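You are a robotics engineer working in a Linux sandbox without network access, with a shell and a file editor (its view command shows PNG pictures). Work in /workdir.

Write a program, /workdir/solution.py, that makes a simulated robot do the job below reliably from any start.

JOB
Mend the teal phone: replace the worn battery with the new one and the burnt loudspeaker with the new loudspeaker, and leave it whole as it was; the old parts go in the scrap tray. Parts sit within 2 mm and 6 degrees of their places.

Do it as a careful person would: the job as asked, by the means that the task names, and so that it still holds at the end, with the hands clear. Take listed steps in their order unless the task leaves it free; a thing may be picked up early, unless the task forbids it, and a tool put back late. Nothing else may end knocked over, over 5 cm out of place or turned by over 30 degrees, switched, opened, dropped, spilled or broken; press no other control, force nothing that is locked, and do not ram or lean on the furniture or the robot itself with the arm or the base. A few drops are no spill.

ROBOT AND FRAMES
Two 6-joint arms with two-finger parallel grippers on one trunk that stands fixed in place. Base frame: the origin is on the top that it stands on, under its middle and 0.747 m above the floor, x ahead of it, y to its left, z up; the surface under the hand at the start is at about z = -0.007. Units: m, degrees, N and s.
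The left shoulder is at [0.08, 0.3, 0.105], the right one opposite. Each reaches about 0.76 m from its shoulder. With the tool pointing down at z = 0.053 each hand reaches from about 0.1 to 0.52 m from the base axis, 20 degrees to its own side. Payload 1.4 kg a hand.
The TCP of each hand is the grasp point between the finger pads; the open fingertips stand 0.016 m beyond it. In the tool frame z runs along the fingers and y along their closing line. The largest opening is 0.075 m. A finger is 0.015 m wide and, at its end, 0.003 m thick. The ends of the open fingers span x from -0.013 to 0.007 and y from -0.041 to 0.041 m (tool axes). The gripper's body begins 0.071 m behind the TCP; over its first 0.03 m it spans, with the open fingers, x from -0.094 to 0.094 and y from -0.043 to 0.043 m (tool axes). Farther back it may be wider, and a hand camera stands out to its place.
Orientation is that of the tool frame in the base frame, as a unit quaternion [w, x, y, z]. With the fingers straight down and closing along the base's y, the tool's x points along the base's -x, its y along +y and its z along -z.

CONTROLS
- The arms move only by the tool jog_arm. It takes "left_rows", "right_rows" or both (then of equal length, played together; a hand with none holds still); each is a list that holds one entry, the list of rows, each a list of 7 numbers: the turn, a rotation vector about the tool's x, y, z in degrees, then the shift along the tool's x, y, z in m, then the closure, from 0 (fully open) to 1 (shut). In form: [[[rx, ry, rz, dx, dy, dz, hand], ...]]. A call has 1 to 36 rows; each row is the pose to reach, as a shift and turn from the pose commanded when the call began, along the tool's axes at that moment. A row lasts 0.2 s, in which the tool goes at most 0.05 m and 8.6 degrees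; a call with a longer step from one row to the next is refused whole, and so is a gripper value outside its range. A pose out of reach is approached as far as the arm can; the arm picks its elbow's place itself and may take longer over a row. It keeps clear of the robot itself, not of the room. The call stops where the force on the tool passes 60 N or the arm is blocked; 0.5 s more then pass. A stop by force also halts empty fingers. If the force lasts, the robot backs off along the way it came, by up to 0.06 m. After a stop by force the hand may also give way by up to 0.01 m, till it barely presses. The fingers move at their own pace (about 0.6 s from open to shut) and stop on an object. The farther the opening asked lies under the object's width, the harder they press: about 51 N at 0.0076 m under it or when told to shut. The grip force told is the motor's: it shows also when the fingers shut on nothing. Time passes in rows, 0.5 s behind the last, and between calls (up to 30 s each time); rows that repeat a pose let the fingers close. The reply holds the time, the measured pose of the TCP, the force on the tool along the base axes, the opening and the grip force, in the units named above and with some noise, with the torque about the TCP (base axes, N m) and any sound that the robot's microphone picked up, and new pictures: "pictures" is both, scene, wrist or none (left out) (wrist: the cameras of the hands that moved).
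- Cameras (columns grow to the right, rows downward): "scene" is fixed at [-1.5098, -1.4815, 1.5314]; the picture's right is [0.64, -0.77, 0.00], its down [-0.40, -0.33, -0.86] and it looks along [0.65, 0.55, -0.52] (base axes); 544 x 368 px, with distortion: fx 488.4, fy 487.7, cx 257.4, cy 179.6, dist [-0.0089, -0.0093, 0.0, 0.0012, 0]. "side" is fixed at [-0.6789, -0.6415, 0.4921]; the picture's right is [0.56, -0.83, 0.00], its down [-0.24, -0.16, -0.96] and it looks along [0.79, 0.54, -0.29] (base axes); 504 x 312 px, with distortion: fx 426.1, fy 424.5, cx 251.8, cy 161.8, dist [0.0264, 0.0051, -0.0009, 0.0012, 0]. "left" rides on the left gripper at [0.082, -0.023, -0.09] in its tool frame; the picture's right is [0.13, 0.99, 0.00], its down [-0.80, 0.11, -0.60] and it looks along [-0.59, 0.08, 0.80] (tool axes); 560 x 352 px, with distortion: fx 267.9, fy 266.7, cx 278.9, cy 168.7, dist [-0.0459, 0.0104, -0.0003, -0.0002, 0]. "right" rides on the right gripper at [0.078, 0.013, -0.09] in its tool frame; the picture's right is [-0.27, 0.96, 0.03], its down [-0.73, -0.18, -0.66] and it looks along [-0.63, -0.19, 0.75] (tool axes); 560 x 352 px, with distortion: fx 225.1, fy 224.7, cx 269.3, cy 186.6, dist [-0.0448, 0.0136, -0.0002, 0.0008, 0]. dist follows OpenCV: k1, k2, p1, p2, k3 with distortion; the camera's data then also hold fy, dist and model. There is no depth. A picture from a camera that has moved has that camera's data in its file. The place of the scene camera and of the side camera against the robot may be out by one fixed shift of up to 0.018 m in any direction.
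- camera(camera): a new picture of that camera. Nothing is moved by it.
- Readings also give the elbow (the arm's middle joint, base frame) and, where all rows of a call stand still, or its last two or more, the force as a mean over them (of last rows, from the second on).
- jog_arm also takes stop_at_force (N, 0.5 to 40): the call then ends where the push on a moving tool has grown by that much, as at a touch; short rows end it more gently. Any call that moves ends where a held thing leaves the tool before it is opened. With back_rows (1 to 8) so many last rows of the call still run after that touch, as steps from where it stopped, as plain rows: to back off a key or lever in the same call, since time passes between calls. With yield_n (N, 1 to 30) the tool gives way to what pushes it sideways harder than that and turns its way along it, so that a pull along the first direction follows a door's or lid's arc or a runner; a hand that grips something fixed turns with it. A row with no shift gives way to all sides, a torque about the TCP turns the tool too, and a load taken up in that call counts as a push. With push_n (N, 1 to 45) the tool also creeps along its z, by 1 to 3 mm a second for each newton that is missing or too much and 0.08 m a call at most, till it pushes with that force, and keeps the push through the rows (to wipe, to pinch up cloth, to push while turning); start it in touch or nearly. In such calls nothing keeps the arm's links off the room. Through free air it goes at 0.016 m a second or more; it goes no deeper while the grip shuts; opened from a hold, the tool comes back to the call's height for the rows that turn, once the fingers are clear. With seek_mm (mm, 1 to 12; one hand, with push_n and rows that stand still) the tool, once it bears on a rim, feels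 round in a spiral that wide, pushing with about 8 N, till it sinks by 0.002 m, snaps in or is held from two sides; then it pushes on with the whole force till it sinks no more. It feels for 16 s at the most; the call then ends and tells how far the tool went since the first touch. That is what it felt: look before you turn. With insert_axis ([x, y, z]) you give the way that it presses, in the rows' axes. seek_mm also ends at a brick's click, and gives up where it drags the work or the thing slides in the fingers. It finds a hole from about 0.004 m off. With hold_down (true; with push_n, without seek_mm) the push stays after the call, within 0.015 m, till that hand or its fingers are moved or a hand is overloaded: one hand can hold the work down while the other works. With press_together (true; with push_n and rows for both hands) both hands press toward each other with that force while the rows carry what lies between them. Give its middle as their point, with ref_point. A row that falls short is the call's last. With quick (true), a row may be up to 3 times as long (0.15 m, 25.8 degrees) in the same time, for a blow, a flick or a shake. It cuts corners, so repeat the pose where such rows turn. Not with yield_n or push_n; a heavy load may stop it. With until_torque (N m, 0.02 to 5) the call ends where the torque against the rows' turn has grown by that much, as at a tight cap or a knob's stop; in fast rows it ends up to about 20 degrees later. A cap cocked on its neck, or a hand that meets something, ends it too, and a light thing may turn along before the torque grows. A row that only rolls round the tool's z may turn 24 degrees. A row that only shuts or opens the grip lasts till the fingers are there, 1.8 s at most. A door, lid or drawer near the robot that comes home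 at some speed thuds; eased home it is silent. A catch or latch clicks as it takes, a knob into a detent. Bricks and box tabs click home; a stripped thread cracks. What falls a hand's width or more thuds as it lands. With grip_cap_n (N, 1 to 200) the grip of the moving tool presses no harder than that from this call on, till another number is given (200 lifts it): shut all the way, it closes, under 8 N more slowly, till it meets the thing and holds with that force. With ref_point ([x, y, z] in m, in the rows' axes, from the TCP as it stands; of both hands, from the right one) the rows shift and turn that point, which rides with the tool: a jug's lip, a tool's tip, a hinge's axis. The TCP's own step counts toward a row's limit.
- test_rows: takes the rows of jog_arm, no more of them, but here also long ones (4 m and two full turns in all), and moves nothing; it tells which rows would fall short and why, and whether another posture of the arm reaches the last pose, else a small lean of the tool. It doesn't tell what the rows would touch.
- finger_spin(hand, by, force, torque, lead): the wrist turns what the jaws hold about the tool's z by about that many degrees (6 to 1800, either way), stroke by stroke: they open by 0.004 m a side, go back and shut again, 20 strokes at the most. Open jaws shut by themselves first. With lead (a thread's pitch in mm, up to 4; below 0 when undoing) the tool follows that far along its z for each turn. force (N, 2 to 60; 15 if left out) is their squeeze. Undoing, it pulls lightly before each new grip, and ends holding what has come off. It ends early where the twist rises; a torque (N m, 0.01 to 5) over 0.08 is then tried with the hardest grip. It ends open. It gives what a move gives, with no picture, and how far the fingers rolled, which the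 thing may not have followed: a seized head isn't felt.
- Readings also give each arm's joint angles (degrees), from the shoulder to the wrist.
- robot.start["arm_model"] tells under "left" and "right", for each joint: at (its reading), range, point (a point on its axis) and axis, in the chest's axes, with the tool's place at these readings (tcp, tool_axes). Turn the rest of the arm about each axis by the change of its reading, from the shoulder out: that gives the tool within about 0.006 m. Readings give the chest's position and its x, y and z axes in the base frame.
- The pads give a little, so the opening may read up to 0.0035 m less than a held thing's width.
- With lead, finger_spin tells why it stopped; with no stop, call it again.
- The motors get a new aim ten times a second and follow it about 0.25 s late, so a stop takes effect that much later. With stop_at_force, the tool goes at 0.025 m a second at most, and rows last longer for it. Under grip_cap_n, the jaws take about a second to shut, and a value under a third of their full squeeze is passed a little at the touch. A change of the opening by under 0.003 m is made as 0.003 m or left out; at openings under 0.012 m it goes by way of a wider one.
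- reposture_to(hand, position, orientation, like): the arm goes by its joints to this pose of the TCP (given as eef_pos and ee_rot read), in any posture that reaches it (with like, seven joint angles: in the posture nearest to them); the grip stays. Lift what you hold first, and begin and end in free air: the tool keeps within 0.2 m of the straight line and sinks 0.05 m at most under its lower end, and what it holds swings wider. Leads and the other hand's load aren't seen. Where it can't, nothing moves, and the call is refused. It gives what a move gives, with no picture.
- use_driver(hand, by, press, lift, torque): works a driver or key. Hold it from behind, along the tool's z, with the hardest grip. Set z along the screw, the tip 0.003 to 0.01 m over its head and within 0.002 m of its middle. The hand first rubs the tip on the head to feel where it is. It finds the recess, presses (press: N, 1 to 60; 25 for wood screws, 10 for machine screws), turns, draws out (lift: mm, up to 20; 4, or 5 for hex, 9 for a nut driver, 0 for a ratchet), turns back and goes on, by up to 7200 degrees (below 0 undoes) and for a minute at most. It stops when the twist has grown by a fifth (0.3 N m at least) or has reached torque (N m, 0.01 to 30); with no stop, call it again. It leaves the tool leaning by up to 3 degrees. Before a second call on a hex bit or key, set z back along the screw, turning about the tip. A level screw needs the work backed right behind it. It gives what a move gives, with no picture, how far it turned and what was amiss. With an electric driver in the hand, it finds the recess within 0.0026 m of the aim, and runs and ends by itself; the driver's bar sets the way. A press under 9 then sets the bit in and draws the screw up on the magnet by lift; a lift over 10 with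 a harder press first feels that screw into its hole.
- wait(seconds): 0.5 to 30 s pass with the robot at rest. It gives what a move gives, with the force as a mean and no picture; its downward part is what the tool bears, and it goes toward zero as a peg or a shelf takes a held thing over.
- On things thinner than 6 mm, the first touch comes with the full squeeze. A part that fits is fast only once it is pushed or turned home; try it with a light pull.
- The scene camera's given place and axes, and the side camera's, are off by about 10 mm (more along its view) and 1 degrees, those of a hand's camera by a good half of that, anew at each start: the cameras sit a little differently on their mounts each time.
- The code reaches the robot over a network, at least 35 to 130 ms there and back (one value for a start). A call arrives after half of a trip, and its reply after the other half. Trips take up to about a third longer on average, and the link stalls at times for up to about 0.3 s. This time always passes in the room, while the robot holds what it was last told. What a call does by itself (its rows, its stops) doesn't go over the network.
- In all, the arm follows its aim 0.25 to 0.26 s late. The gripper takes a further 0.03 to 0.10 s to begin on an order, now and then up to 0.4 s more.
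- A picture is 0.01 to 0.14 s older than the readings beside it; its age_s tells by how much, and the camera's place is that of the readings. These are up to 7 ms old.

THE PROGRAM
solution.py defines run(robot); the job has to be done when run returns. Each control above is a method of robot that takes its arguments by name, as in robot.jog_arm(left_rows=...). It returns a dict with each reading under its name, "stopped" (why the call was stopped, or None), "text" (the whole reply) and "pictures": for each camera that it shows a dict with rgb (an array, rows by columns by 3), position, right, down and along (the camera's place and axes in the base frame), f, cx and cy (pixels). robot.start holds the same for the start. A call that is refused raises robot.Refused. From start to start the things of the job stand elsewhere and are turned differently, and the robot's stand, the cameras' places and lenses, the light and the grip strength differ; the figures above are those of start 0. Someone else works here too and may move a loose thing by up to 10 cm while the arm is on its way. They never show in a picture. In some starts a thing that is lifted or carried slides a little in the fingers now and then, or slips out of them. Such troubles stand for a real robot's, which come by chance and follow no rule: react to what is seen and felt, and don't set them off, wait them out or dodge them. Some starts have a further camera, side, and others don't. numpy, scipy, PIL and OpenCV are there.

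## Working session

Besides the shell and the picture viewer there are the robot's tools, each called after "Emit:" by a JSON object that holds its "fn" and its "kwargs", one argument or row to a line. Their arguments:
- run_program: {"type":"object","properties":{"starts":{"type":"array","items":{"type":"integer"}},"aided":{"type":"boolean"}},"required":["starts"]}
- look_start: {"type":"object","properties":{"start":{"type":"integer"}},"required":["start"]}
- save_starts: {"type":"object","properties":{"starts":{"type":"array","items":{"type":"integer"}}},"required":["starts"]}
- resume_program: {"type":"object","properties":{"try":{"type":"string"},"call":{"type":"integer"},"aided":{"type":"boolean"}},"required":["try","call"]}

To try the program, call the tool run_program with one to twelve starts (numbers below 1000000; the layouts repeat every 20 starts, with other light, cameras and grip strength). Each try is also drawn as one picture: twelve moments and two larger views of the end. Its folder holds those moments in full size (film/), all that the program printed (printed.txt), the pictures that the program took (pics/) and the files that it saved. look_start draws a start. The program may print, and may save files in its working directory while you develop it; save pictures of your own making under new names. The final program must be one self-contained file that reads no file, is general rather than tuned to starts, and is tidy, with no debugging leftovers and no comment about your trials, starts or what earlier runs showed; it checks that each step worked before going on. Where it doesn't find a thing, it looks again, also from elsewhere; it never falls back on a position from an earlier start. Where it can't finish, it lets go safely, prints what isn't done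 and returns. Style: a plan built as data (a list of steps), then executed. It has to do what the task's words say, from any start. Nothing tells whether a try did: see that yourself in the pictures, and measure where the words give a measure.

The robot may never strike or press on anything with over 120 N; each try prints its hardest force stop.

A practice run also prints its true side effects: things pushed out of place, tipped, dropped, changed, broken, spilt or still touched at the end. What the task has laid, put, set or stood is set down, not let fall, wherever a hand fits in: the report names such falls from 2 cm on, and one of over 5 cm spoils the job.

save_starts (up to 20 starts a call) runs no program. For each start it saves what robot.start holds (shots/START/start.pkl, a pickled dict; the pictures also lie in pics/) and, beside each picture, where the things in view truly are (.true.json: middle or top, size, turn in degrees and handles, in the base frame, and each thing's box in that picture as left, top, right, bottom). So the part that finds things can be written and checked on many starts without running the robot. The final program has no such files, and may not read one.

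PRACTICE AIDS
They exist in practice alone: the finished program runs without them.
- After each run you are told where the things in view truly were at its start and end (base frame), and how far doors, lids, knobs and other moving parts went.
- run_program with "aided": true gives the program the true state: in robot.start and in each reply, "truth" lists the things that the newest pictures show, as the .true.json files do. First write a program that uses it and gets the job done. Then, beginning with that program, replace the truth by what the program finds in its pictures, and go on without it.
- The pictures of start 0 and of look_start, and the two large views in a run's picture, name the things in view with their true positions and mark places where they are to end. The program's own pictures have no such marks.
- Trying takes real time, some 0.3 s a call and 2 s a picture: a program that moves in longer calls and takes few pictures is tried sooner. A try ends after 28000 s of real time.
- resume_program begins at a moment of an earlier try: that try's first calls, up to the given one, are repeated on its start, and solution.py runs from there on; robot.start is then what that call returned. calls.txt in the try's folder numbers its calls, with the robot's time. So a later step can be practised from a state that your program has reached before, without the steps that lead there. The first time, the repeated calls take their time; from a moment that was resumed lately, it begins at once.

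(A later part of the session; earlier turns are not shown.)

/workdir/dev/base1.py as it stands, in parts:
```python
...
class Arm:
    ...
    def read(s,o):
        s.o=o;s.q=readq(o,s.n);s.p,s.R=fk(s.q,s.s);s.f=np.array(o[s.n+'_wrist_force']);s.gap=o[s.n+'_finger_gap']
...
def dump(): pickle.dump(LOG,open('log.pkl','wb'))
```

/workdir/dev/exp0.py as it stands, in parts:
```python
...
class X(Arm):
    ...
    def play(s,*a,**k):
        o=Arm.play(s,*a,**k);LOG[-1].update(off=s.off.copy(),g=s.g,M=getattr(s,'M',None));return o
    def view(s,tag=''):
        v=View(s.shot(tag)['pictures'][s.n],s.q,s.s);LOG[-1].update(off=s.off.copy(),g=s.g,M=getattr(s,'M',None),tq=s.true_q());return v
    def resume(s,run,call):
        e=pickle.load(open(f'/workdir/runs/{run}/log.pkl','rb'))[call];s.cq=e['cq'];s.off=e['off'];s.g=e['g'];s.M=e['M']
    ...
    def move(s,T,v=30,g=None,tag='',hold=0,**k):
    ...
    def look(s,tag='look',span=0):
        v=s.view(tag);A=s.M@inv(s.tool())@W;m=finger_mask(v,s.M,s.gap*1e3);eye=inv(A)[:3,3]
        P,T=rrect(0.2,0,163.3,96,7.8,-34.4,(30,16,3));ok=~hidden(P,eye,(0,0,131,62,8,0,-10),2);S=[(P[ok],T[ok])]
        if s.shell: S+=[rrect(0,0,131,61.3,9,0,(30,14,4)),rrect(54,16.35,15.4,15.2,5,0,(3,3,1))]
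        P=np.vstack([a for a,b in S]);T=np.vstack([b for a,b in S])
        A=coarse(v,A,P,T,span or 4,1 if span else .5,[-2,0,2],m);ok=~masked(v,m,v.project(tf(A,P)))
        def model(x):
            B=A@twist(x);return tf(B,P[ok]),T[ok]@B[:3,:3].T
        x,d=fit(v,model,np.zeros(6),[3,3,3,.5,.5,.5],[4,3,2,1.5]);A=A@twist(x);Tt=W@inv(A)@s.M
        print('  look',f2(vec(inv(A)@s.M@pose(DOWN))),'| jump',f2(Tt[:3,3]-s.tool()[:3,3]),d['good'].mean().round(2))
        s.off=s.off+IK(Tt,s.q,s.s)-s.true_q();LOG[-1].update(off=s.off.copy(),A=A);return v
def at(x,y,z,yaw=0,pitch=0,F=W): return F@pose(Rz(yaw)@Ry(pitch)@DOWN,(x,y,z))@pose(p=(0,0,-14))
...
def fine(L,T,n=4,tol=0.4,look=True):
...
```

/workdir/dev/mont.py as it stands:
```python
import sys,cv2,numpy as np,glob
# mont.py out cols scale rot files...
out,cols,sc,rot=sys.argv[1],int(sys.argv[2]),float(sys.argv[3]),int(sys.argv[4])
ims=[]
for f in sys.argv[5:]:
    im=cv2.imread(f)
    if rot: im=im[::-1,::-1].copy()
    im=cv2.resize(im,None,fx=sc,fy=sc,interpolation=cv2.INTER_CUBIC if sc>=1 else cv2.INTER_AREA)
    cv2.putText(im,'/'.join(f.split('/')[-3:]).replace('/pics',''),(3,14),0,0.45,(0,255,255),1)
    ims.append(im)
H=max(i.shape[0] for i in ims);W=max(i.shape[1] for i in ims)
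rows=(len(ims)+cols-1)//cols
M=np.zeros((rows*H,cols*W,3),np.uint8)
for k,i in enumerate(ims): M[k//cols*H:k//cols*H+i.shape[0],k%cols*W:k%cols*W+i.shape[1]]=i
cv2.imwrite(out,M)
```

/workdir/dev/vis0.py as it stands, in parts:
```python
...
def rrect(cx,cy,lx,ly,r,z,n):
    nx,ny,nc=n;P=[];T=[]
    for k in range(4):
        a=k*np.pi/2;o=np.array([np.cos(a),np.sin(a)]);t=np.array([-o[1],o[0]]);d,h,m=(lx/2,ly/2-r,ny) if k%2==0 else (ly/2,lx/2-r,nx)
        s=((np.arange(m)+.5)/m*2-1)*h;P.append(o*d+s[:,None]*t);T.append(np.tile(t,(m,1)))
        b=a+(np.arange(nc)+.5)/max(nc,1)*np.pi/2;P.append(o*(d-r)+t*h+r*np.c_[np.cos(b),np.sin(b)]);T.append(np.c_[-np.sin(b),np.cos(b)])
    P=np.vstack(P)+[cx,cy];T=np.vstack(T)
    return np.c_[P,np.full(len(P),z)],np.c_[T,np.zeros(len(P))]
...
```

Emit:
{"fn": "resume_program", "kwargs": {
  "try": "010_start0",
  "call": 40,
  "aided": true
}}

```text
start 0: the program crashed; ended at 85 s after 37 calls; force stops 0; side effects: ph frame is still touched; picture: runs/011_start0/film.png
truly, at the start (base frame, m): phone frame middle [0.35, 0.038, 0.026], turned -100.0 degrees; battery middle [0.287, 0.245, 0.007], turned 127.0 degrees; back shell middle [0.35, 0.038, 0.029], turned -100.0 degrees; scrap top [0.313, -0.282, -0.003], turned -97.0 degrees; scrap tray middle [0.313, -0.282, 0.006], turned -97.0 degrees; parts rest middle [0.295, 0.216, -0.001], turned -71.0 degrees; air duster can middle [0.584, -0.496, 0.083], turned -68.0 degrees; leaflet middle [0.602, -0.088, 0.116], turned -100.0 degrees; shell carton middle [0.723, 0.417, 0.077], turned -111.0 degrees; shell carton middle [0.728, 0.421, 0.044], turned -106.0 degrees; shell carton middle [0.732, 0.424, 0.01], turned -113.0 degrees
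truly, at the end (base frame, m): phone frame middle [0.35, 0.038, 0.026], turned -100.0 degrees; battery middle [0.287, 0.245, 0.007], turned 127.0 degrees; loudspeaker middle [0.309, 0.18, 0.007], turned 87.0 degrees; large board cover middle [0.392, 0.031, 0.029], turned -100.0 degrees; narrow bottom cover middle [0.299, 0.048, 0.029], turned -100.0 degrees; back shell middle [0.433, 0.192, -0.003], turned -101.0 degrees; worn battery middle [0.343, 0.04, 0.029], turned -100.0 degrees; scrap top [0.313, -0.282, -0.003], turned -97.0 degrees; scrap tray middle [0.313, -0.282, 0.006], turned -97.0 degrees; parts rest middle [0.295, 0.216, -0.001], turned -71.0 degrees; air duster can middle [0.584, -0.496, 0.083], turned -68.0 degrees; leaflet middle [0.602, -0.088, 0.116], turned -100.0 degrees
  -3.47  -1.09   1.19
  look  -5.74  -4.65  50.12  -1.09 -29.50   1.59 | jump  -5.16  -1.01  -5.93 0.81
 left t 73.4 p [346.3  39.3  60.7] dq [-0.18  0.15  2.75 -4.1   0.03 -0.55] F [-2.8  1.9  0. ] gap 0.0748 0.2 
    err   4.96   0.46 -16.95 |  -0.91   1.55   1.75  -2.85  -1.01   0.44
  look  -2.38   6.66  23.28  -0.20   1.09  61.64 | jump  -6.14   6.50  -3.77 1.0
 left t 75.3 p [368.4  29.4  54.5] dq [ 0.59 -0.29  2.05  1.7  -3.7  -1.84] F [-7.1  1.4  2.3] gap 0.0744 0.1 
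    err -23.30   3.93  -9.71 |   0.18   1.11   1.05   3.57  -2.83  -0.91
  look  19.60  -0.46  17.38   3.95   5.69  79.40 | jump   3.14  -0.84   1.09 1.0
 left t 77.0 p [336.6  23.7  60.8] dq [-1.81  2.61 -0.95 -8.95  0.1   1.34] F [ 6.9 -2.3  1.5] gap 0.0744 0.0 
    err  44.49 -19.09  -1.54 |  -1.40   1.21   0.05 -10.82   1.15   2.54
  look  -8.62  -8.46  28.47  -9.41  -4.63  83.68 | jump  -5.21   3.57   4.01 0.91
 left t 81.5 p [302.6  36.3  46.8] dq [-1.09  0.39  2.14 -3.81 -2.07  1.73] F [-2.6  2.6 -0.6] gap 0.0748 0.1 
    err   3.38  -2.81 -15.64 |  -0.68   1.79   1.14  -2.56  -1.20   0.80
  look -46.31   0.53  21.08  -0.68   0.89   1.16 | jump   0.35   2.69   2.72 0.82
 left t 85.2 p [295.3  55.8  33.9] dq [-1.92  3.62  0.36  3.4   0.23  3.02] F [-0.1  1.6  2. ] gap 0.0748 0.0 
    err  -4.08  21.43 -14.63 |  -1.51   2.22   1.36   2.15   1.29   2.10
  look -57.00  21.54   9.14   2.16   5.59 -56.45 | jump   0.92   1.00  -2.24 0.94
Traceback (most recent call last):
  File "solution.py", line 16, in run
    L.move(at(x,y,z,yaw,pitch),hold=1);L.look(span=8)
    ~~~~~~^^^^^^^^^^^^^^^^^^^^^^^^^^^^
  File "/workdir/dev/exp0.py", line 29, in move
    o=s.play(qs+[qs[-1]]*hold,g,tag,**k);print('    err',f2(s.tool()[:3,3]-T[:3,3]),'|',f2(s.true_q()-q));return o
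  File "/workdir/dev/exp0.py", line 14, in play
    o=Arm.play(s,*a,**k);LOG[-1].update(off=s.off.copy(),g=s.g,M=getattr(s,'M',None));return o
  File "/workdir/dev/base1.py", line 50, in play
    o=s.r.jog_arm(**{s.n+'_rows':[rows]},**k);s.cq=np.array(qs[-1]);s.read(o)
Refused: row 1 steps farther than a row can; nothing moved
```

```bash
cd /workdir && cut -c1-200 runs/011_start0/printed.txt | head -50; ls runs/011_start0/pics/*.png; python3 dev/mont.py pics/m.png 3 1 1 $(ls runs/011_start0/pics/*_left.png | tail -15 | head -12)
```

```text
 left t 45.2 p [337.7  32.2  93.9] dq [-0.14  1.79  1.68 -2.13 -0.81  0.94] F [-0.5  0.2 -1.9] gap 0.0608 51.1 
    err   0.90  -0.40  -5.59 |  -0.01   0.39   0.68  -0.88   0.10   0.10
 left t 47.3 p [424.8 194.8  86.5] dq [-0.27 -1.44  1.61 -1.68  0.76  1.26] F [-3.6  1.  -1.4] gap 0.0608 50.7 
    err   0.99   6.12  -2.28 |  -1.04  -0.04   0.61  -0.43  -0.16   0.33
 left t 48.8 p [421.4 189.6  22.9] dq [-0.4  -1.27 -0.87  2.13 -0.8   0.77] F [0.3 0.4 1.1] gap 0.0608 51.3 
    err  -4.38   1.24  -0.57 |   0.07   0.13   0.13   0.88   0.12  -0.20
 left t 50.7 p [423.3 190.4   9.3] dq [ 0.23 -1.83 -1.5   2.77  0.9  -0.98] F [ 0.3 -0.3  4.2] gap 0.0608 50.4 
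    err  -2.76   1.08   5.57 |  -0.02  -0.43  -0.50   1.52   0.05  -0.03
open left t 52.1 p [424. 190.   8.] dq [-0.01  0.06  0.19 -0.45 -0.08  0.1 ] F [ 1.4 -1.5 10.1] gap 0.0744 0.1 
 left t 53.7 p [428.7 187.5  72.1] dq [-0.53  0.49  4.15 -5.71 -1.02  1.05] F [-2.5  1.4 -1. ] gap 0.0748 0.2 
    err   4.98  -1.08 -26.78 |  -0.11   1.89   3.15  -4.46  -0.14   0.11
 left t 56.0 p [351.9  26.   93.9] dq [-0.81 -0.54  3.27 -4.84 -1.51 -0.91] F [-3.7  2.9 -1.4] gap 0.0748 0.1 
    err   5.68  -3.43 -16.19 |  -0.40   0.86   2.27  -3.59  -0.63   0.04
  look   4.43  -2.68  58.28  -0.78   0.28   0.63 | jump  -1.78   0.02   0.47 0.97
 left t 57.3 p [353.3  25.6  73.5] dq [-0.8   2.78  0.45 -1.24 -1.61  1.56] F [ 2.9 -3.1  0.5] gap 0.0748 0.1 
    err   5.20  -4.04 -16.13 |  -0.39   1.38   1.45  -3.05  -0.74   0.63
  look   5.15  -3.31  36.98  -0.72   0.19   0.68 | jump  -0.70  -0.12  -0.89 1.0
 left t 58.8 p [314.   34.4  63. ] dq [-1.06  2.83  0.66 -1.61 -1.65 -0.44] F [ 2.3 -2.3  1. ] gap 0.0748 0.1 
    err   5.80  -3.18 -16.55 |  -0.65   1.43   1.66  -3.48  -0.78   0.57
  look -33.04  -0.01  26.37  -0.76   0.29   1.26 | jump   1.05   1.97  -1.09 1.0
 left t 60.1 p [301.9  34.5  40.2] dq [-1.03  3.84  0.23 -1.41 -1.69 -0.28] F [ 2.8 -2.3 -0.2] gap 0.0748 0.0 
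    err   4.72  -3.01 -20.35 |  -0.62   2.44   1.23  -3.25  -0.82   0.75
  look -44.58  -1.86   3.65  -0.39   0.76   1.37 | jump   0.29   0.23   0.00 1.0
 left t 62.2 p [289.3  30.1  37.6] dq [-1.51  4.26  0.3   0.41 -1.47 -0.58] F [ 2.6 -0.3 -0.5] gap 0.0748 1.1 
    err   0.12   7.31 -22.24 |  -1.10   2.86   1.30  -1.07  -0.59   0.41
  look -55.86  -6.94  -1.78   1.41 -17.35   1.05 | jump   0.22   0.82  -2.70 1.0
 left t 63.6 p [336.7  29.7  49.7] dq [-0.3   3.18  1.95 -1.23 -1.81  1.78] F [-0.8 -0.3 -1.3] gap 0.0748 0.1 
    err   6.96  -1.44 -13.59 |  -1.09   1.78   0.95  -3.03  -0.94   0.85
  look -11.26  -2.61   9.48  -0.85 -24.57   1.44 | jump  -2.82  -1.94   0.38 1.0
 left t 65.1 p [387.7  23.3  48.7] dq [-0.2   0.5   1.84 -3.75  0.01  2.29] F [-3.1  2.  -0.9] gap 0.0748 0.2 
    err   5.39  -0.74 -15.67 |  -0.94   1.90   0.84  -2.50  -1.02   1.37
  look  40.72  -0.28   8.79  -0.84 -24.31   2.12 | jump   1.10  -0.69   1.77 0.96
 left t 67.2 p [397.1  21.7  53.6] dq [-0.27  0.07  1.88 -3.73 -0.04  1.55] F [-4.7  2.5 -2.1] gap 0.0748 0.2 
    err   7.51  -0.21 -15.05 |  -1.05   1.47   0.88  -2.48  -1.08   0.62
  look  54.56  -0.41  21.43  -1.02   0.37   1.83 | jump   6.75  -2.73   7.48 1.0
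 left t 69.7 p [333.1  38.6  79.4] dq [-1.2   3.05  0.66 -1.6  -1.96  0.11] F [ 2.4 -2.7  0.5] gap 0.0748 0.1 
    err   5.59  -3.79 -16.08 |  -0.79   1.65   1.66  -3.47  -1.09   1.19
  look  -5.74  -4.65  50.12  -1.09 -29.50   1.59 | jump  -5.16  -1.01  -5.93 0.81
 left t 73.4 p [346.3  39.3  60.7] dq [-0.18  0.15  2.75 -4.1   0.03 -0.55] F [-2.8  1.9  0. ] gap 0.0748 0.2 
    err   4.96   0.46 -16.95 |  -0.91   1.55   1.75  -2.85  -1.01   0.44
  look  -2.38   6.66  23.28  -0.20   1.09  61.64 | jump  -6.14   6.50  -3.77 1.0
 left t 75.3 p [368.4  29.4  54.5] dq [ 0.59 -0.29  2.05  1.7  -3.7  -1.84] F [-7.1  1.4  2.3] gap 0.0744 0.1 
    err -23.30   3.93  -9.71 |   0.18   1.11   1.05   3.57  -2.83  -0.91
  look  19.60  -0.46  17.38   3.95   5.69  79.40 | jump   3.14  -0.84   1.09 1.0
 left t 77.0 p [336.6  23.7  60.8] dq [-1.81  2.61 -0.95 -8.95  0.1   1.34] F [ 6.9 -2.3  1.5] gap 0.0744 0.0 
    err  44.49 -19.09  -1.54 |  -1.40   1.21   0.05 -10.82   1.15   2.54
  look  -8.62  -8.46  28.47  -9.41  -4.63  83.68 | jump  -5.21   3.57   4.01 0.91
 left t 81.5 p [302.6  36.3  46.8] dq [-1.09  0.39  2.14 -3.81 -2.07  1.73] F [-2.6  2.6 -0.6] gap 0.0748 0.1 
    err   3.38  -2.81 -15.64 |  -0.68   1.79   1.14  -2.56  -1.20   0.80
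  look -46.31   0.53  21.08  -0.68   0.89   1.16 | jump   0.35   2.69   2.72 0.82
runs/011_start0/pics/051_left.png
runs/011_start0/pics/057_left.png
runs/011_start0/pics/060_left.png
runs/011_start0/pics/062_left.png
runs/011_start0/pics/064_left.png
runs/011_start0/pics/066_left.png
runs/011_start0/pics/069_left.png
runs/011_start0/pics/071_left.png
runs/011_start0/pics/073_left.png
runs/011_start0/pics/076_left.png
runs/011_start0/pics/078_left.png
runs/011_start0/pics/081_left.png
runs/011_start0/pics/083_left.png
runs/011_start0/pics/085_left.png
runs/011_start0/pics/088_left.png
runs/011_start0/pics/090_left.png
```

View /workdir/pics/m.png

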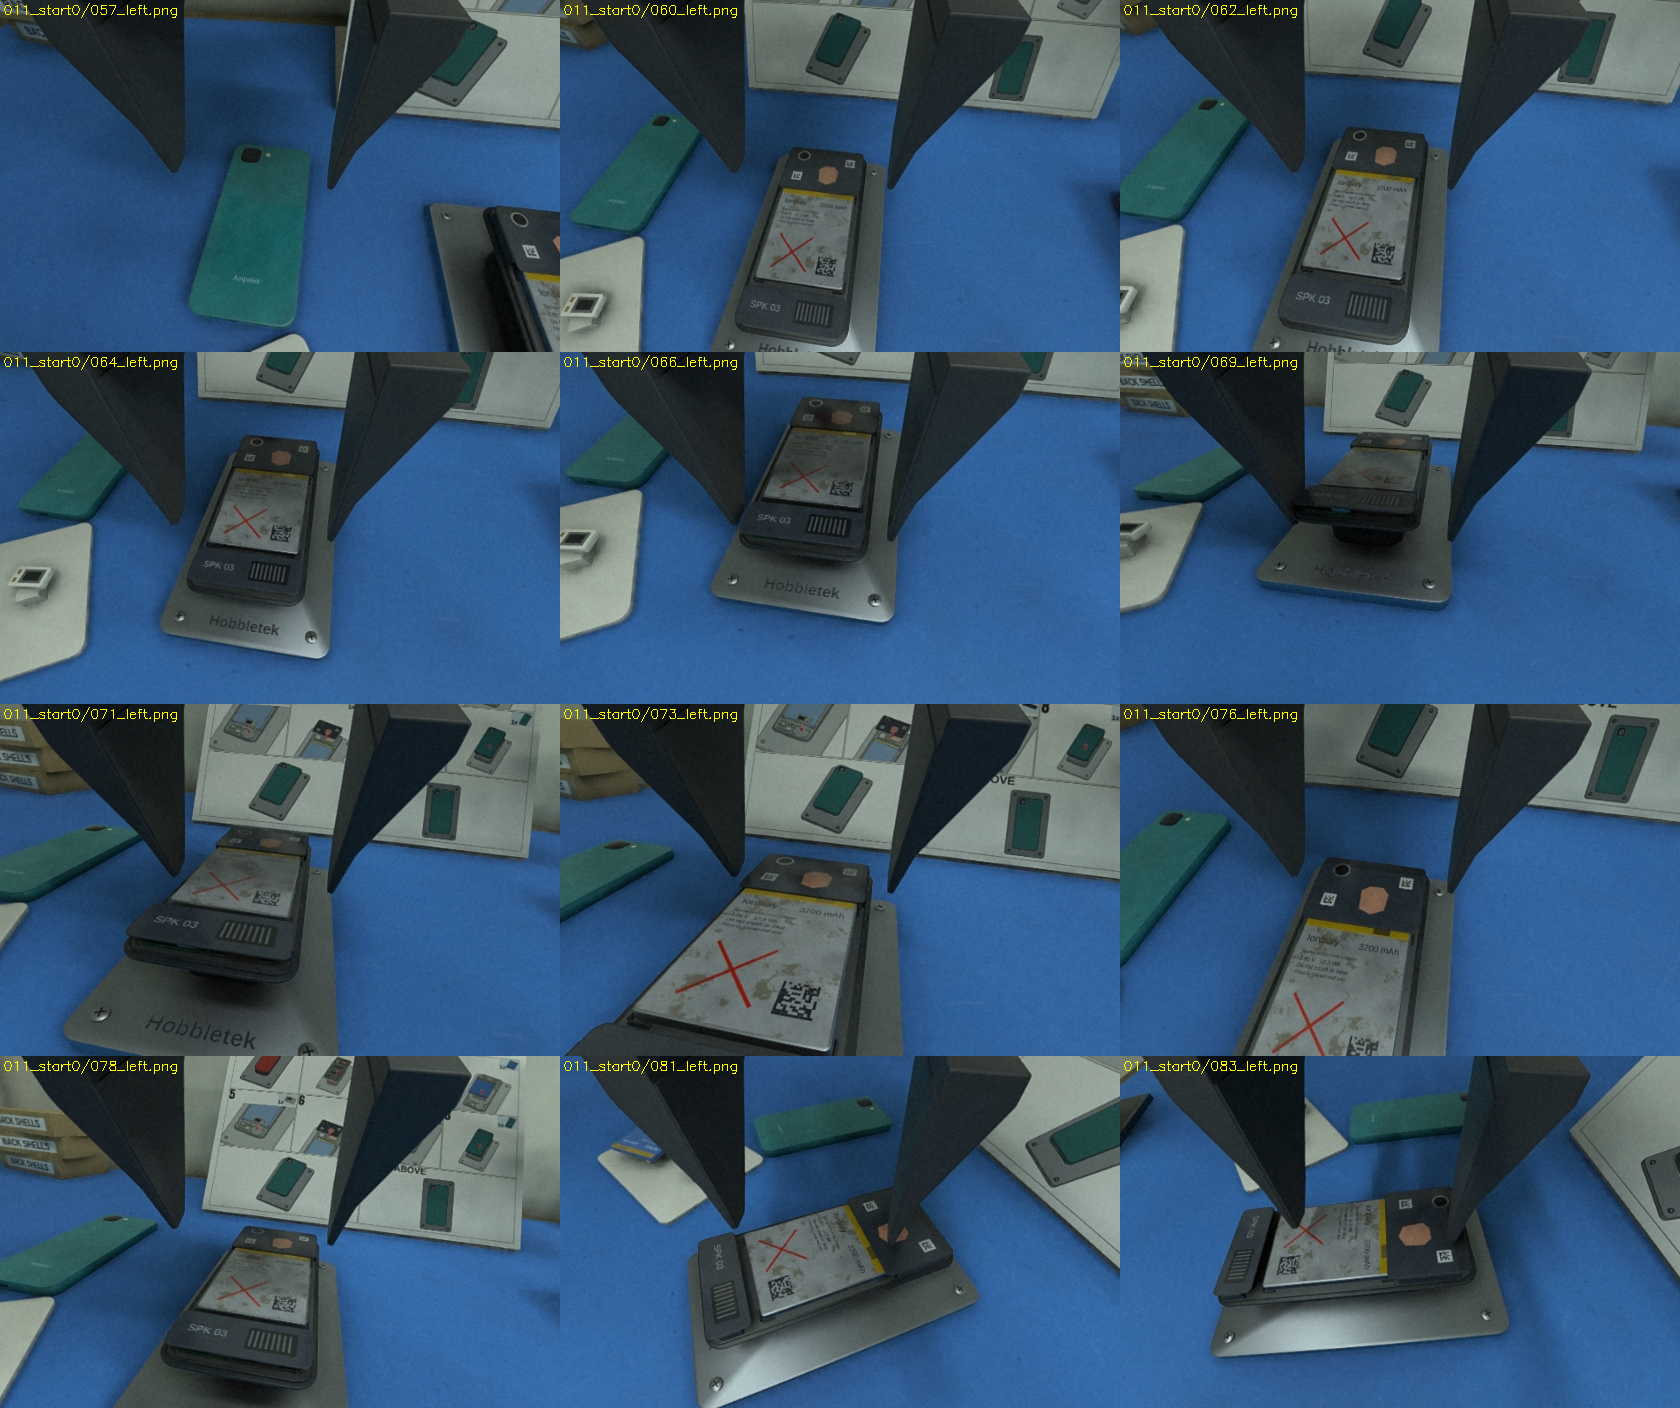

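```bash
cd /workdir && cat > dev/zr.py <<'EOF'
import sys,cv2,numpy as np
# zr.py out cols scale gamma file:x0,y0,x1,y1 ...   (coords in the 180-rotated picture)
out,cols,sc,gam=sys.argv[1],int(sys.argv[2]),float(sys.argv[3]),float(sys.argv[4]);ims=[]
for a in sys.argv[5:]:
    f,b=a.split(':');x0,y0,x1,y1=map(int,b.split(','));im=cv2.imread(f)[::-1,::-1][y0:y1,x0:x1]
    im=(255*(im/255.)**gam).astype(np.uint8);ims.append(cv2.resize(im,None,fx=sc,fy=sc,interpolation=cv2.INTER_CUBIC))
H=max(i.shape[0] for i in ims);W=max(i.shape[1] for i in ims);rows=(len(ims)+cols-1)//cols
M=np.zeros((rows*H,cols*W,3),np.uint8)
for k,i in enumerate(ims): M[k//cols*H:k//cols*H+i.shape[0],k%cols*W:k%cols*W+i.shape[1]]=i
cv2.imwrite(out,M)
EOF
P=runs/011_start0/pics; python3 dev/zr.py pics/m.png 1 5 0.55 $P/083_left.png:70,115,390,265 $P/081_left.png:115,120,435,305; python3 dev/zr.py pics/m2.png 2 4 0.55 $P/071_left.png:110,110,330,300 $P/069_left.png:150,60,370,250 $P/073_left.png:130,130,350,330 $P/076_left.png:130,130,350,330;  python3 -c "
import pickle,sys
L=pickle.load(open('runs/011_start0/log.pkl','rb'));print(len(L))
for t in L[9]['o']['truth']:print(t)
"
```

```text
36
{'name': 'phone frame', 'centre': [0.35, 0.038, 0.026], 'size': [0.062, 0.131, 0.005], 'yaw': -100.0, 'tilt': 0, 'foot_top_z': [0.024, 0.028]}
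{'name': 'battery', 'centre': [0.287, 0.245, 0.007], 'size': [0.05, 0.063, 0.004], 'yaw': 127.0, 'tilt': 0, 'foot_top_z': [0.005, 0.009]}
{'name': 'loudspeaker', 'centre': [0.309, 0.18, 0.007], 'size': [0.021, 0.013, 0.004], 'yaw': 87.0, 'tilt': 0, 'foot_top_z': [0.005, 0.009]}
{'name': 'large board cover', 'centre': [0.392, 0.031, 0.029], 'size': [0.056, 0.039, 0.005], 'yaw': -100.0, 'tilt': 0, 'foot_top_z': [0.027, 0.032]}
{'name': 'narrow bottom cover', 'centre': [0.299, 0.048, 0.029], 'size': [0.056, 0.02, 0.005], 'yaw': -100.0, 'tilt': 0, 'foot_top_z': [0.027, 0.032]}
{'name': 'back shell', 'centre': [0.433, 0.192, -0.003], 'size': [0.062, 0.131, 0.008], 'yaw': -101.0, 'tilt': 0, 'foot_top_z': [-0.007, 0.001]}
{'name': 'worn battery', 'centre': [0.343, 0.04, 0.029], 'size': [0.05, 0.063, 0.004], 'yaw': -100.0, 'tilt': 0, 'foot_top_z': [0.027, 0.031]}
{'name': 'scrap', 'top': [0.313, -0.282, -0.003], 'size': [0.145, 0.112], 'yaw': -97.0}
{'name': 'scrap tray', 'centre': [0.313, -0.282, 0.006], 'size': [0.151, 0.118, 0.027], 'yaw': -97.0, 'tilt': 0, 'foot_top_z': [-0.007, 0.02]}
{'name': 'parts rest', 'centre': [0.295, 0.216, -0.001], 'size': [0.13, 0.1, 0.012], 'yaw': -71.0, 'tilt': 0, 'foot_top_z': [-0.007, 0.005]}
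{'name': 'leaflet', 'centre': [0.602, -0.088, 0.116], 'size': [0.388, 0.178, 0.245], 'yaw': -100.0, 'tilt': 0, 'foot_top_z': [-0.007, 0.238]}
{'name': 'air duster can', 'centre': [0.584, -0.496, 0.083], 'size': [0.056, 0.056, 0.181], 'yaw': -68.0, 'tilt': 0, 'foot_top_z': [-0.007, 0.174]}
```

View /workdir/pics/m.png

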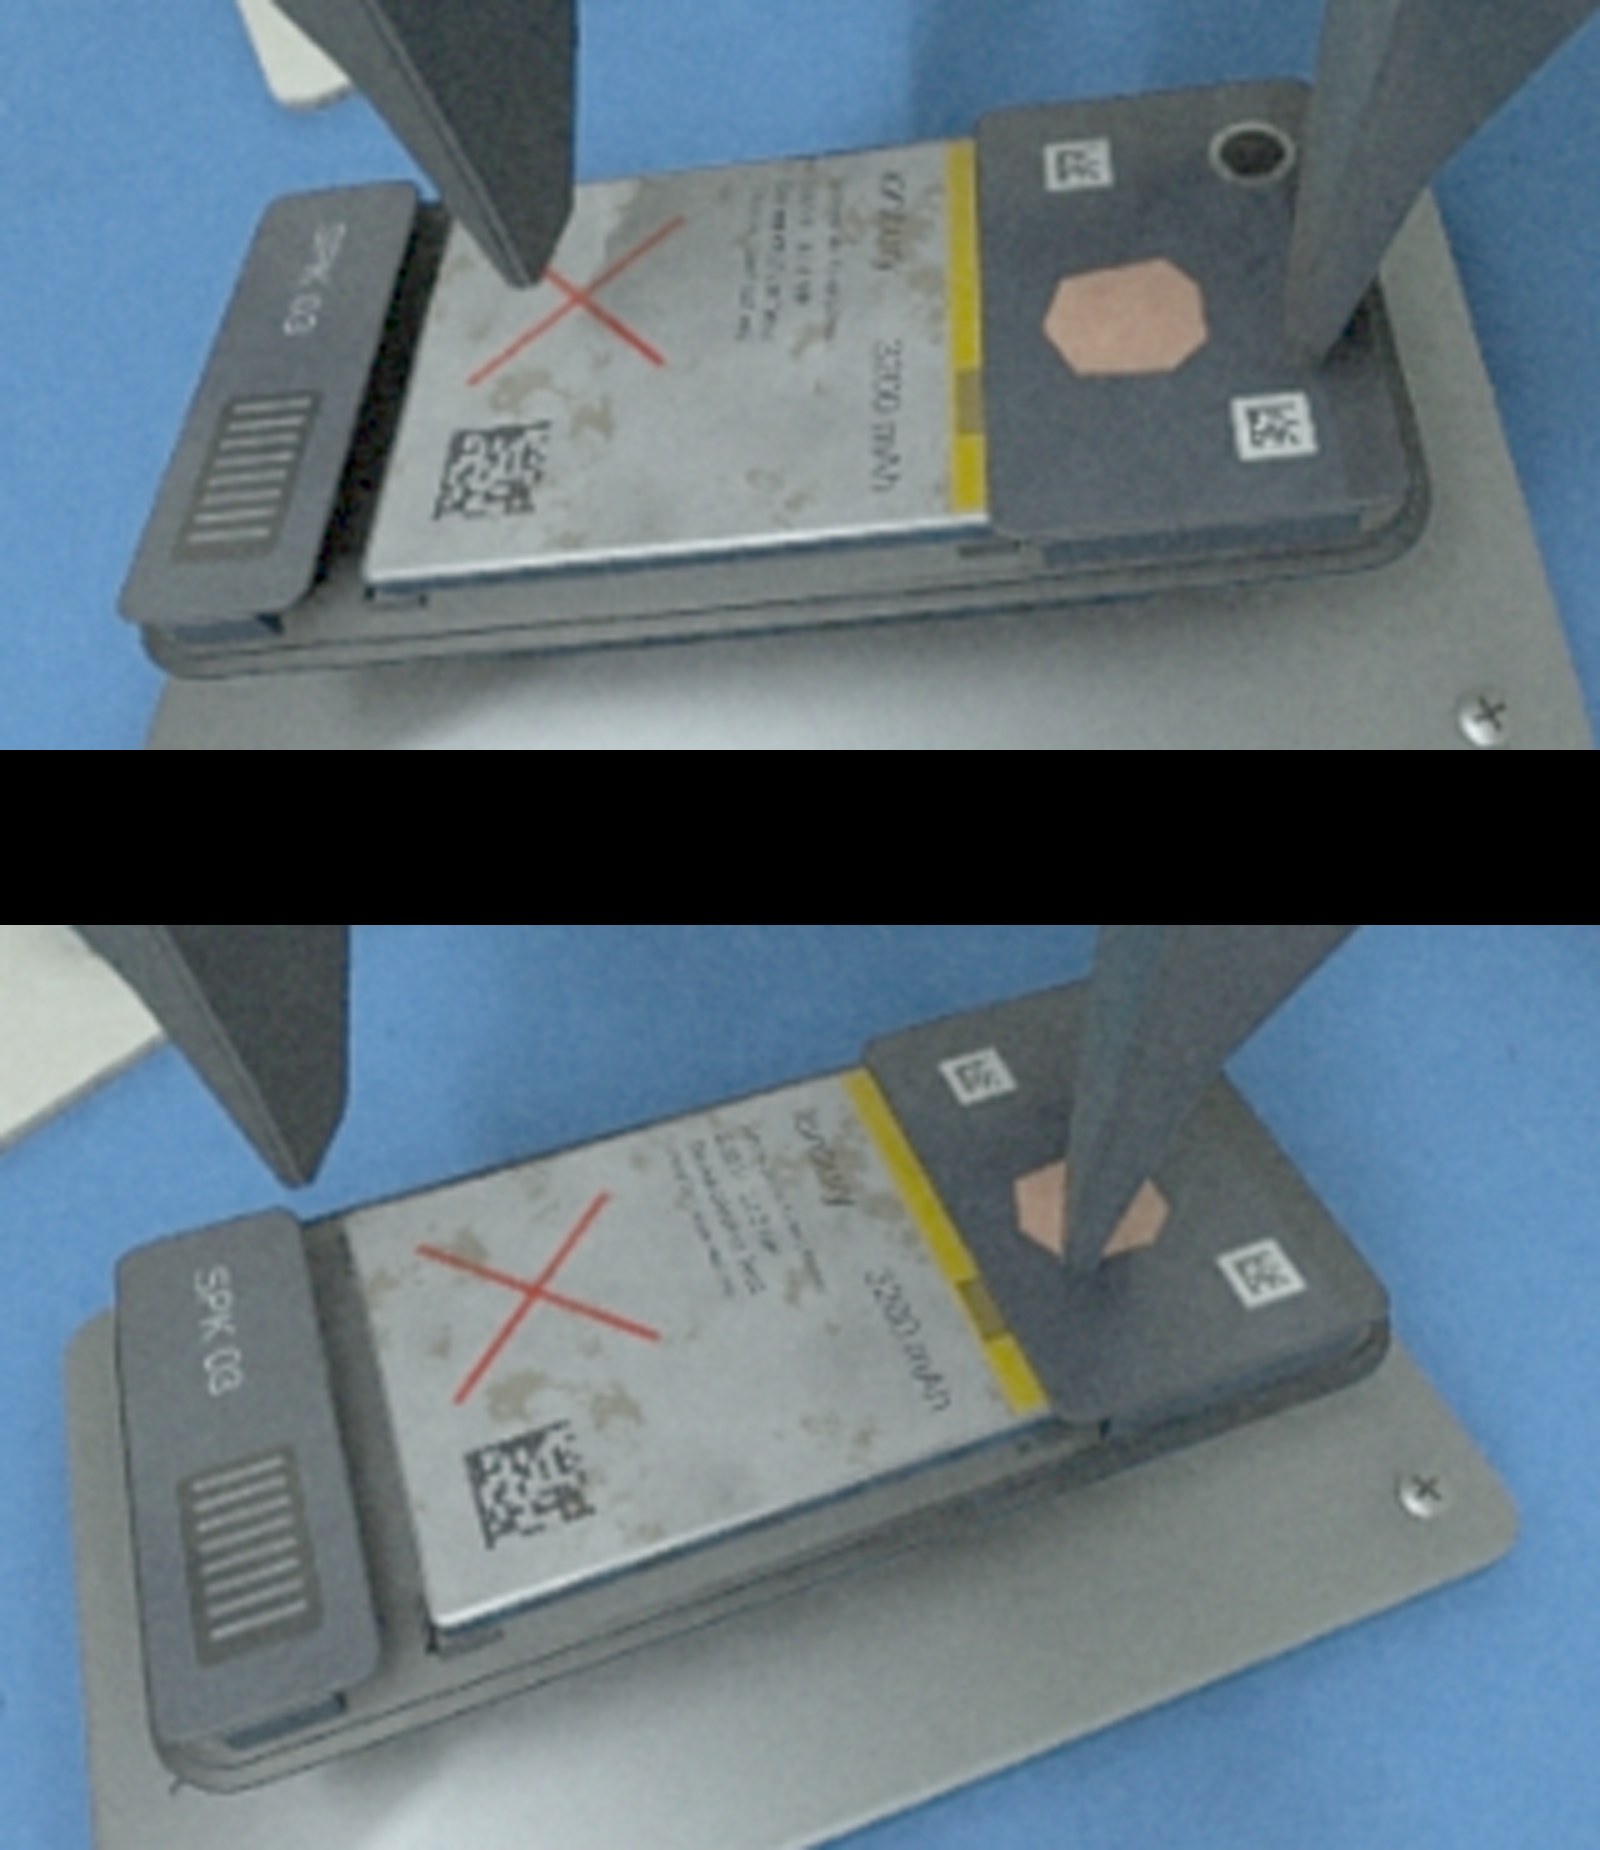

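View /workdir/pics/m2.png

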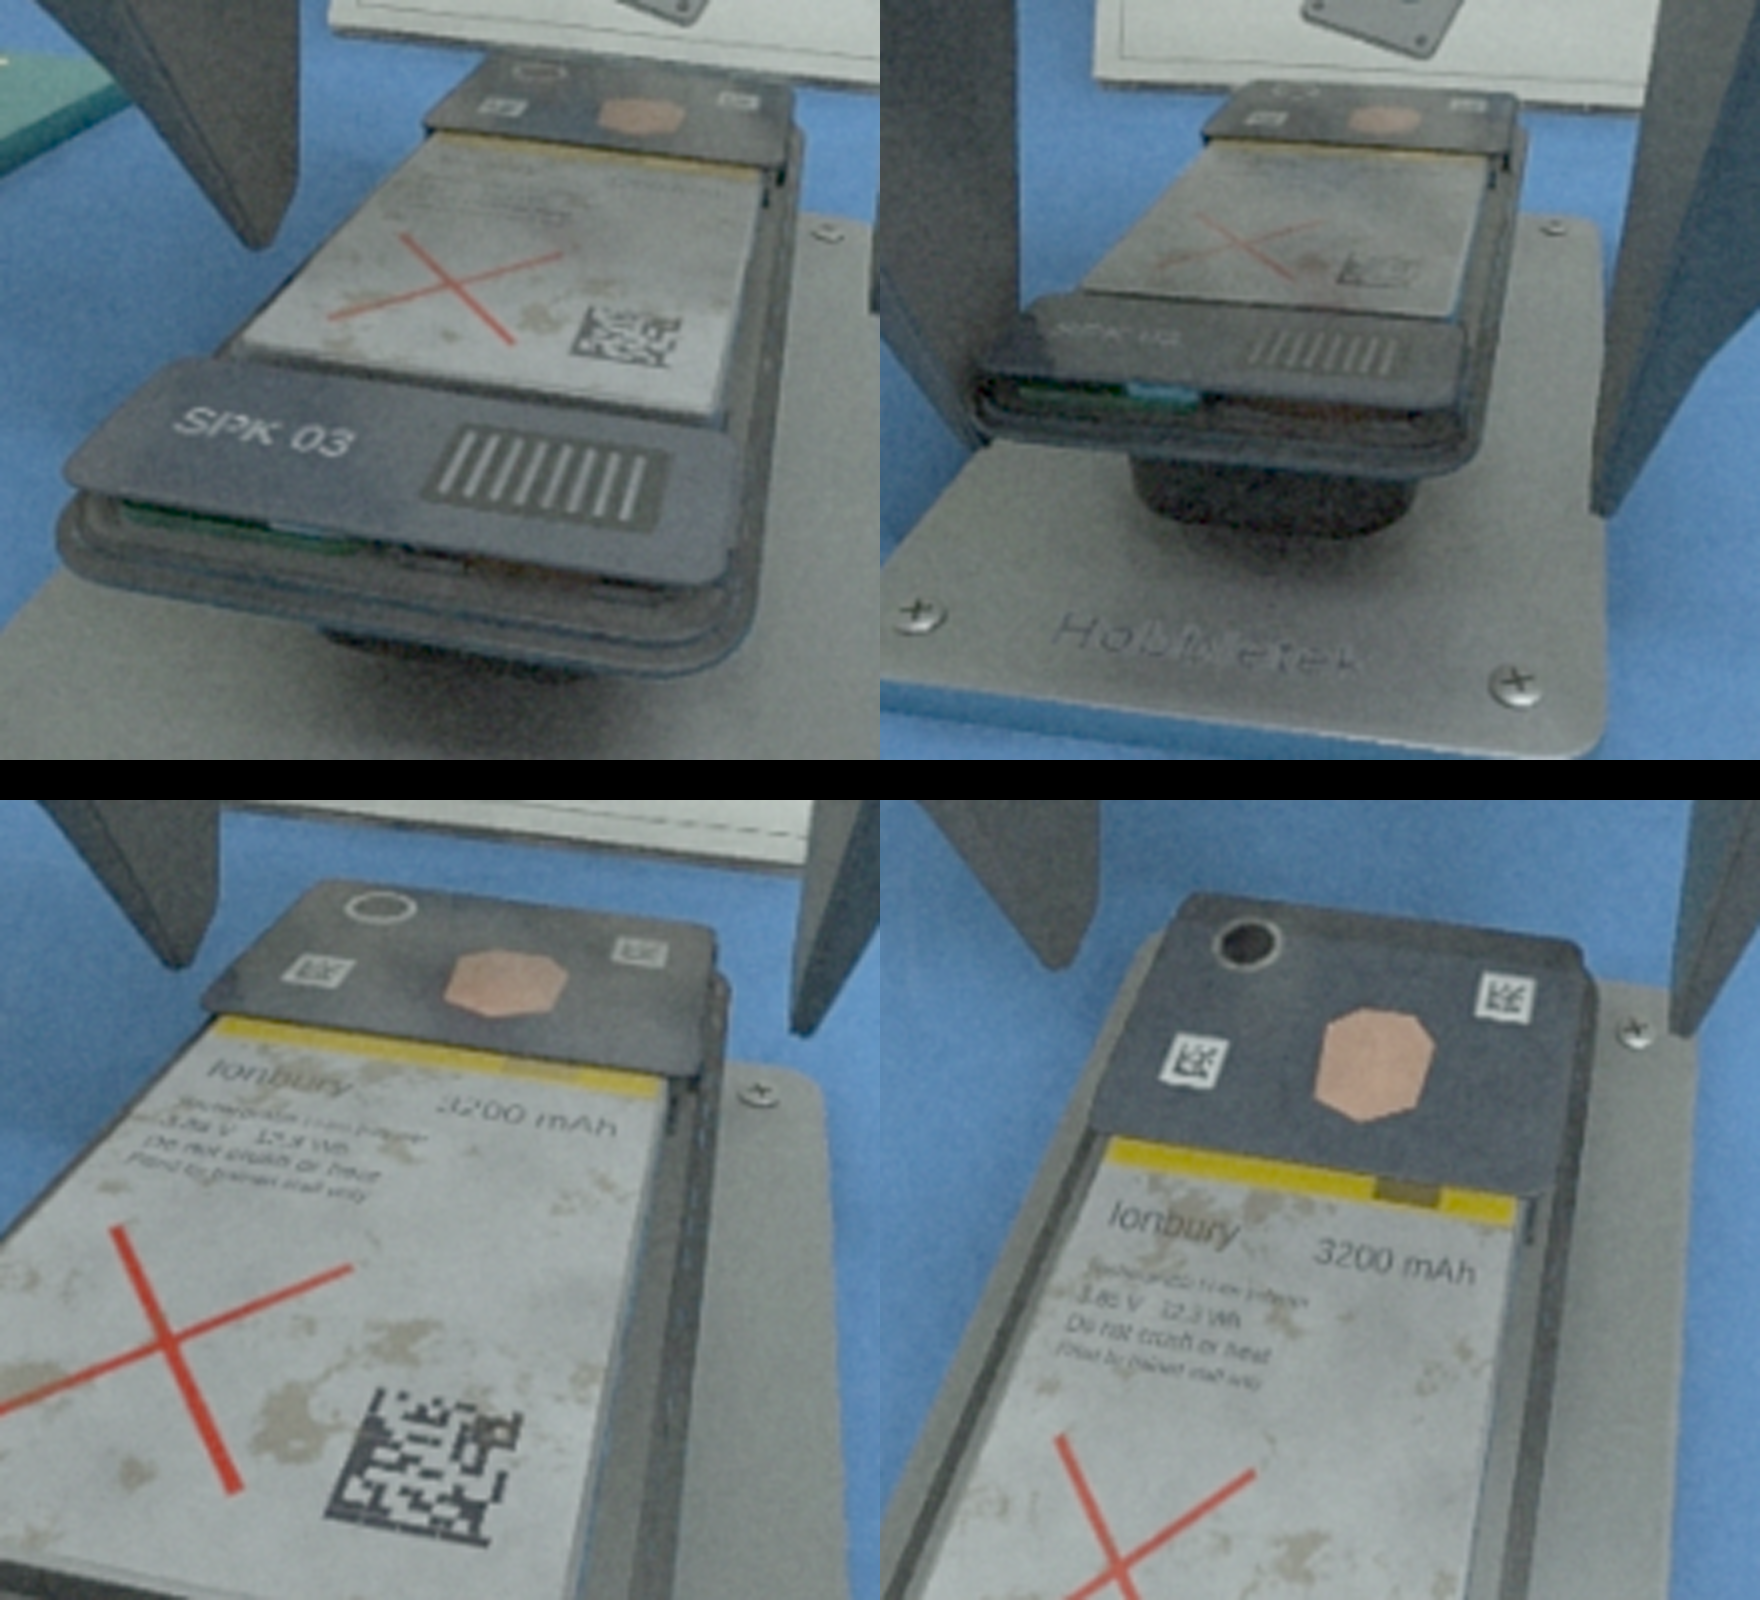

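```bash
cd /workdir && python3 - <<'EOF'
s=open('dev/exp0.py').read()
s=s.replace("        P=np.vstack([a for a,b in S])","        S+=getattr(s,'extra',[])\n        P=np.vstack([a for a,b in S])")
s+='''
BAT=rrect(-7.2,0,63,50,1,-2.5,(20,14,0));_k=BAT[0][:,0]<20;BAT=(BAT[0][_k],BAT[1][_k])
def G(mm): return 1-mm/75.2
def pull(L,n=14):
    p,R=fk(L.cq,L.s);z=L.p[2]
    for i in range(n):
        o=L.go(p+[0,0,0.003*(i+1)],tag='pull')
        if L.p[2]>z+0.005:break
def putdown(L,x,y,z=-39):
    L.move(at(x,y,25));L.view();L.move(at(x,y,z+8));L.move(at(x,y,z-2),v=3)
    L.play([L.cq]*2,G(L.gap*1e3+10),'open');L.move(at(x,y,30));L.view()
'''
open('dev/exp0.py','w').write(s)
EOF
cat > solution.py <<'EOF'
import sys;sys.path.insert(0,'/workdir/dev')
from exp0 import *
def run(robot):
  try:
    L=X(robot,'left');L.resume('010_start0',-1);L.shell=False
    L.move(at(-10,0,30))
    putdown(L,45,260,-38)
    L.extra=[BAT]
    L.move(at(-10,0,40),g=G(66));L.look(span=10)
    for x,px,py in((-51.9,-20,-100),(42.6,60,-100)):
        L.move(at(x,0,20));L.look(span=6)
        fine(L,at(x,0,4),3);fine(L,at(x,0,-4.5),4)
        L.play([L.cq]*3,1,'grip');L.look()
        pull(L);L.view()
        L.move(at(x,0,25));putdown(L,px,py)
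    L.move(at(0,0,60),g=0);L.look(span=15)
    for x,y,z,yaw,pitch in[(0,0,30,0,0),(-50,0,10,0,0),(-50,0,10,0,20),(-10,0,10,0,-20),(40,0,10,0,20),(70,0,10,0,0),(40,0,12,80,0),(40,30,12,80,0),(-50,30,12,80,0),(-50,0,12,80,20),(-50,0,20,0,0),(-50,0,12,-60,0),(0,0,12,-60,0),(40,0,12,-60,0),(0,0,40,0,0)]:
        try:
          L.move(at(x,y,z,yaw,pitch),hold=1);L.look(span=6)
        except AssertionError: print('skip',x,y,z,yaw,pitch)
  finally: dump()
EOF
```

```text
(no output)
```

Emit:
{"fn": "resume_program", "kwargs": {
  "try": "010_start0",
  "call": 40,
  "aided": true
}}

```text
start 0: the program crashed; ended at 113 s after 65 calls; force stops 0; side effects: ph board cover is still touched; picture: runs/012_start0/film.png
truly, at the start (base frame, m): phone frame middle [0.35, 0.038, 0.026], turned -100.0 degrees; battery middle [0.287, 0.245, 0.007], turned 127.0 degrees; back shell middle [0.35, 0.038, 0.029], turned -100.0 degrees; scrap top [0.313, -0.282, -0.003], turned -97.0 degrees; scrap tray middle [0.313, -0.282, 0.006], turned -97.0 degrees; parts rest middle [0.295, 0.216, -0.001], turned -71.0 degrees; air duster can middle [0.584, -0.496, 0.083], turned -68.0 degrees; leaflet middle [0.602, -0.088, 0.116], turned -100.0 degrees; shell carton middle [0.723, 0.417, 0.077], turned -111.0 degrees; shell carton middle [0.728, 0.421, 0.044], turned -106.0 degrees; shell carton middle [0.732, 0.424, 0.01], turned -113.0 degrees
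truly, at the end (base frame, m): phone frame middle [0.35, 0.038, 0.026], turned -100.0 degrees; battery middle [0.287, 0.245, 0.007], turned 127.0 degrees; large board cover middle [0.4, 0.03, 0.058], turned -101.0 degrees; narrow bottom cover middle [0.317, -0.054, -0.004], turned -100.0 degrees; back shell middle [0.45, 0.277, -0.003], turned -101.0 degrees; worn battery middle [0.343, 0.04, 0.029], turned -100.0 degrees; scrap top [0.313, -0.282, -0.003], turned -97.0 degrees; scrap tray middle [0.313, -0.282, 0.006], turned -97.0 degrees; leaflet middle [0.602, -0.088, 0.116], turned -100.0 degrees; parts rest middle [0.295, 0.216, -0.001], turned -71.0 degrees; air duster can middle [0.584, -0.496, 0.083], turned -68.0 degrees
   1.19  -0.27  -0.50   0.08  -0.05
fine left t 100.3 p [401.   23.1  49.9] dq [ 0.1  -1.01  0.57  0.36 -0.23  0.33] F [-2.3  0.7 -0.7] gap 0.0656 0.1 
  look  40.71   0.41  15.75  -0.32  -0.56   0.12 | jump  -1.94   0.14   0.65 0.73
   fine err   1.79  -0.73  -6.25 |  -0.03   1.46  -1.06   0.24   0.04  -0.16
fine left t 102.8 p [404.   21.3  42.3] dq [ 0.14 -0.55  0.02 -0.18 -0.2   0.38] F [ 0.1 -0.7  0.8] gap 0.0656 0.1 
  look  42.35  -0.97   7.52  -0.01   0.11   0.11 | jump  -1.79   0.60  -0.69 0.74
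   fine err   0.42   0.91   1.98 |  -0.09  -0.18  -0.15   0.24   0.06  -0.20
fine left t 105.3 p [404.1  21.4  43.7] dq [ 0.24  0.99 -0.09 -0.16 -0.21  0.48] F [ 0.8 -0.8  0.2] gap 0.0656 0.1 
  look  39.53  -0.85   8.27   0.04   0.11  -0.01 | jump  -2.66   0.76  -0.60 0.67
   fine err   3.18   0.30   1.23 |  -0.26   0.59  -1.34   0.63   0.02  -0.25
fine left t 107.8 p [407.4  21.4  48.3] dq [ 0.24 -0.53 -0.04 -0.19 -0.3   0.45] F [-1.9  0.6 -0.5] gap 0.0656 0.0 
  look  39.43  -0.40  13.41  -0.34  -0.25   0.02 | jump  -3.33   0.66   0.65 0.67
grip left t 109.3 p [407.   21.8  48.1] dq [ 0.24 -0.54  0.04 -0.13 -0.26  0.51] F [-4.6  3.1 -0.1] gap 0.0552 50.6 
  look  35.81  -0.21  13.12  -0.37  -0.02   0.10 | jump  -3.08   0.40  -0.16 0.55
pull left t 110.2 p [406.9  21.9  48.3] dq [ 0.24 -0.58  0.73 -0.76 -0.26  0.51] F [-4.9  2.6  0.4] gap 0.0552 51.4 
pull left t 111.0 p [406.8  22.   48.4] dq [ 0.24 -0.34  0.99 -1.03 -0.26  0.51] F [-6.6  2.6 -2.8] gap 0.0552 51.3 
pull left t 111.8 p [408.1  20.9  54.7] dq [ 0.25 -0.37  0.27 -0.74 -0.28  0.52] F [-3.3  1.6 -1.9] gap 0.0552 50.4 {'heard': 'pop'}
 left t 112.8 p [417.2  20.6  77.1] dq [ 0.31 -1.48  0.2  -2.01 -1.1   0.88] F [-4.3  2.9 -1.9] gap 0.0552 50.8 
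    err   5.52  -2.94   3.14 |  -0.20  -0.08  -0.80  -0.76  -0.23  -0.08
Traceback (most recent call last):
  File "solution.py", line 15, in run
    L.move(at(x,0,25));putdown(L,px,py)
                       ~~~~~~~^^^^^^^^^
  File "/workdir/dev/exp0.py", line 64, in putdown
    L.move(at(x,y,25));L.view();L.move(at(x,y,z+8));L.move(at(x,y,z-2),v=3)
    ~~~~~~^^^^^^^^^^^^
  File "/workdir/dev/exp0.py", line 28, in move
    q=q2;qs.append(q-s.off+lead);assert qs[-1][3]<88
                                        ^^^^^^^^^^^^
AssertionError
```

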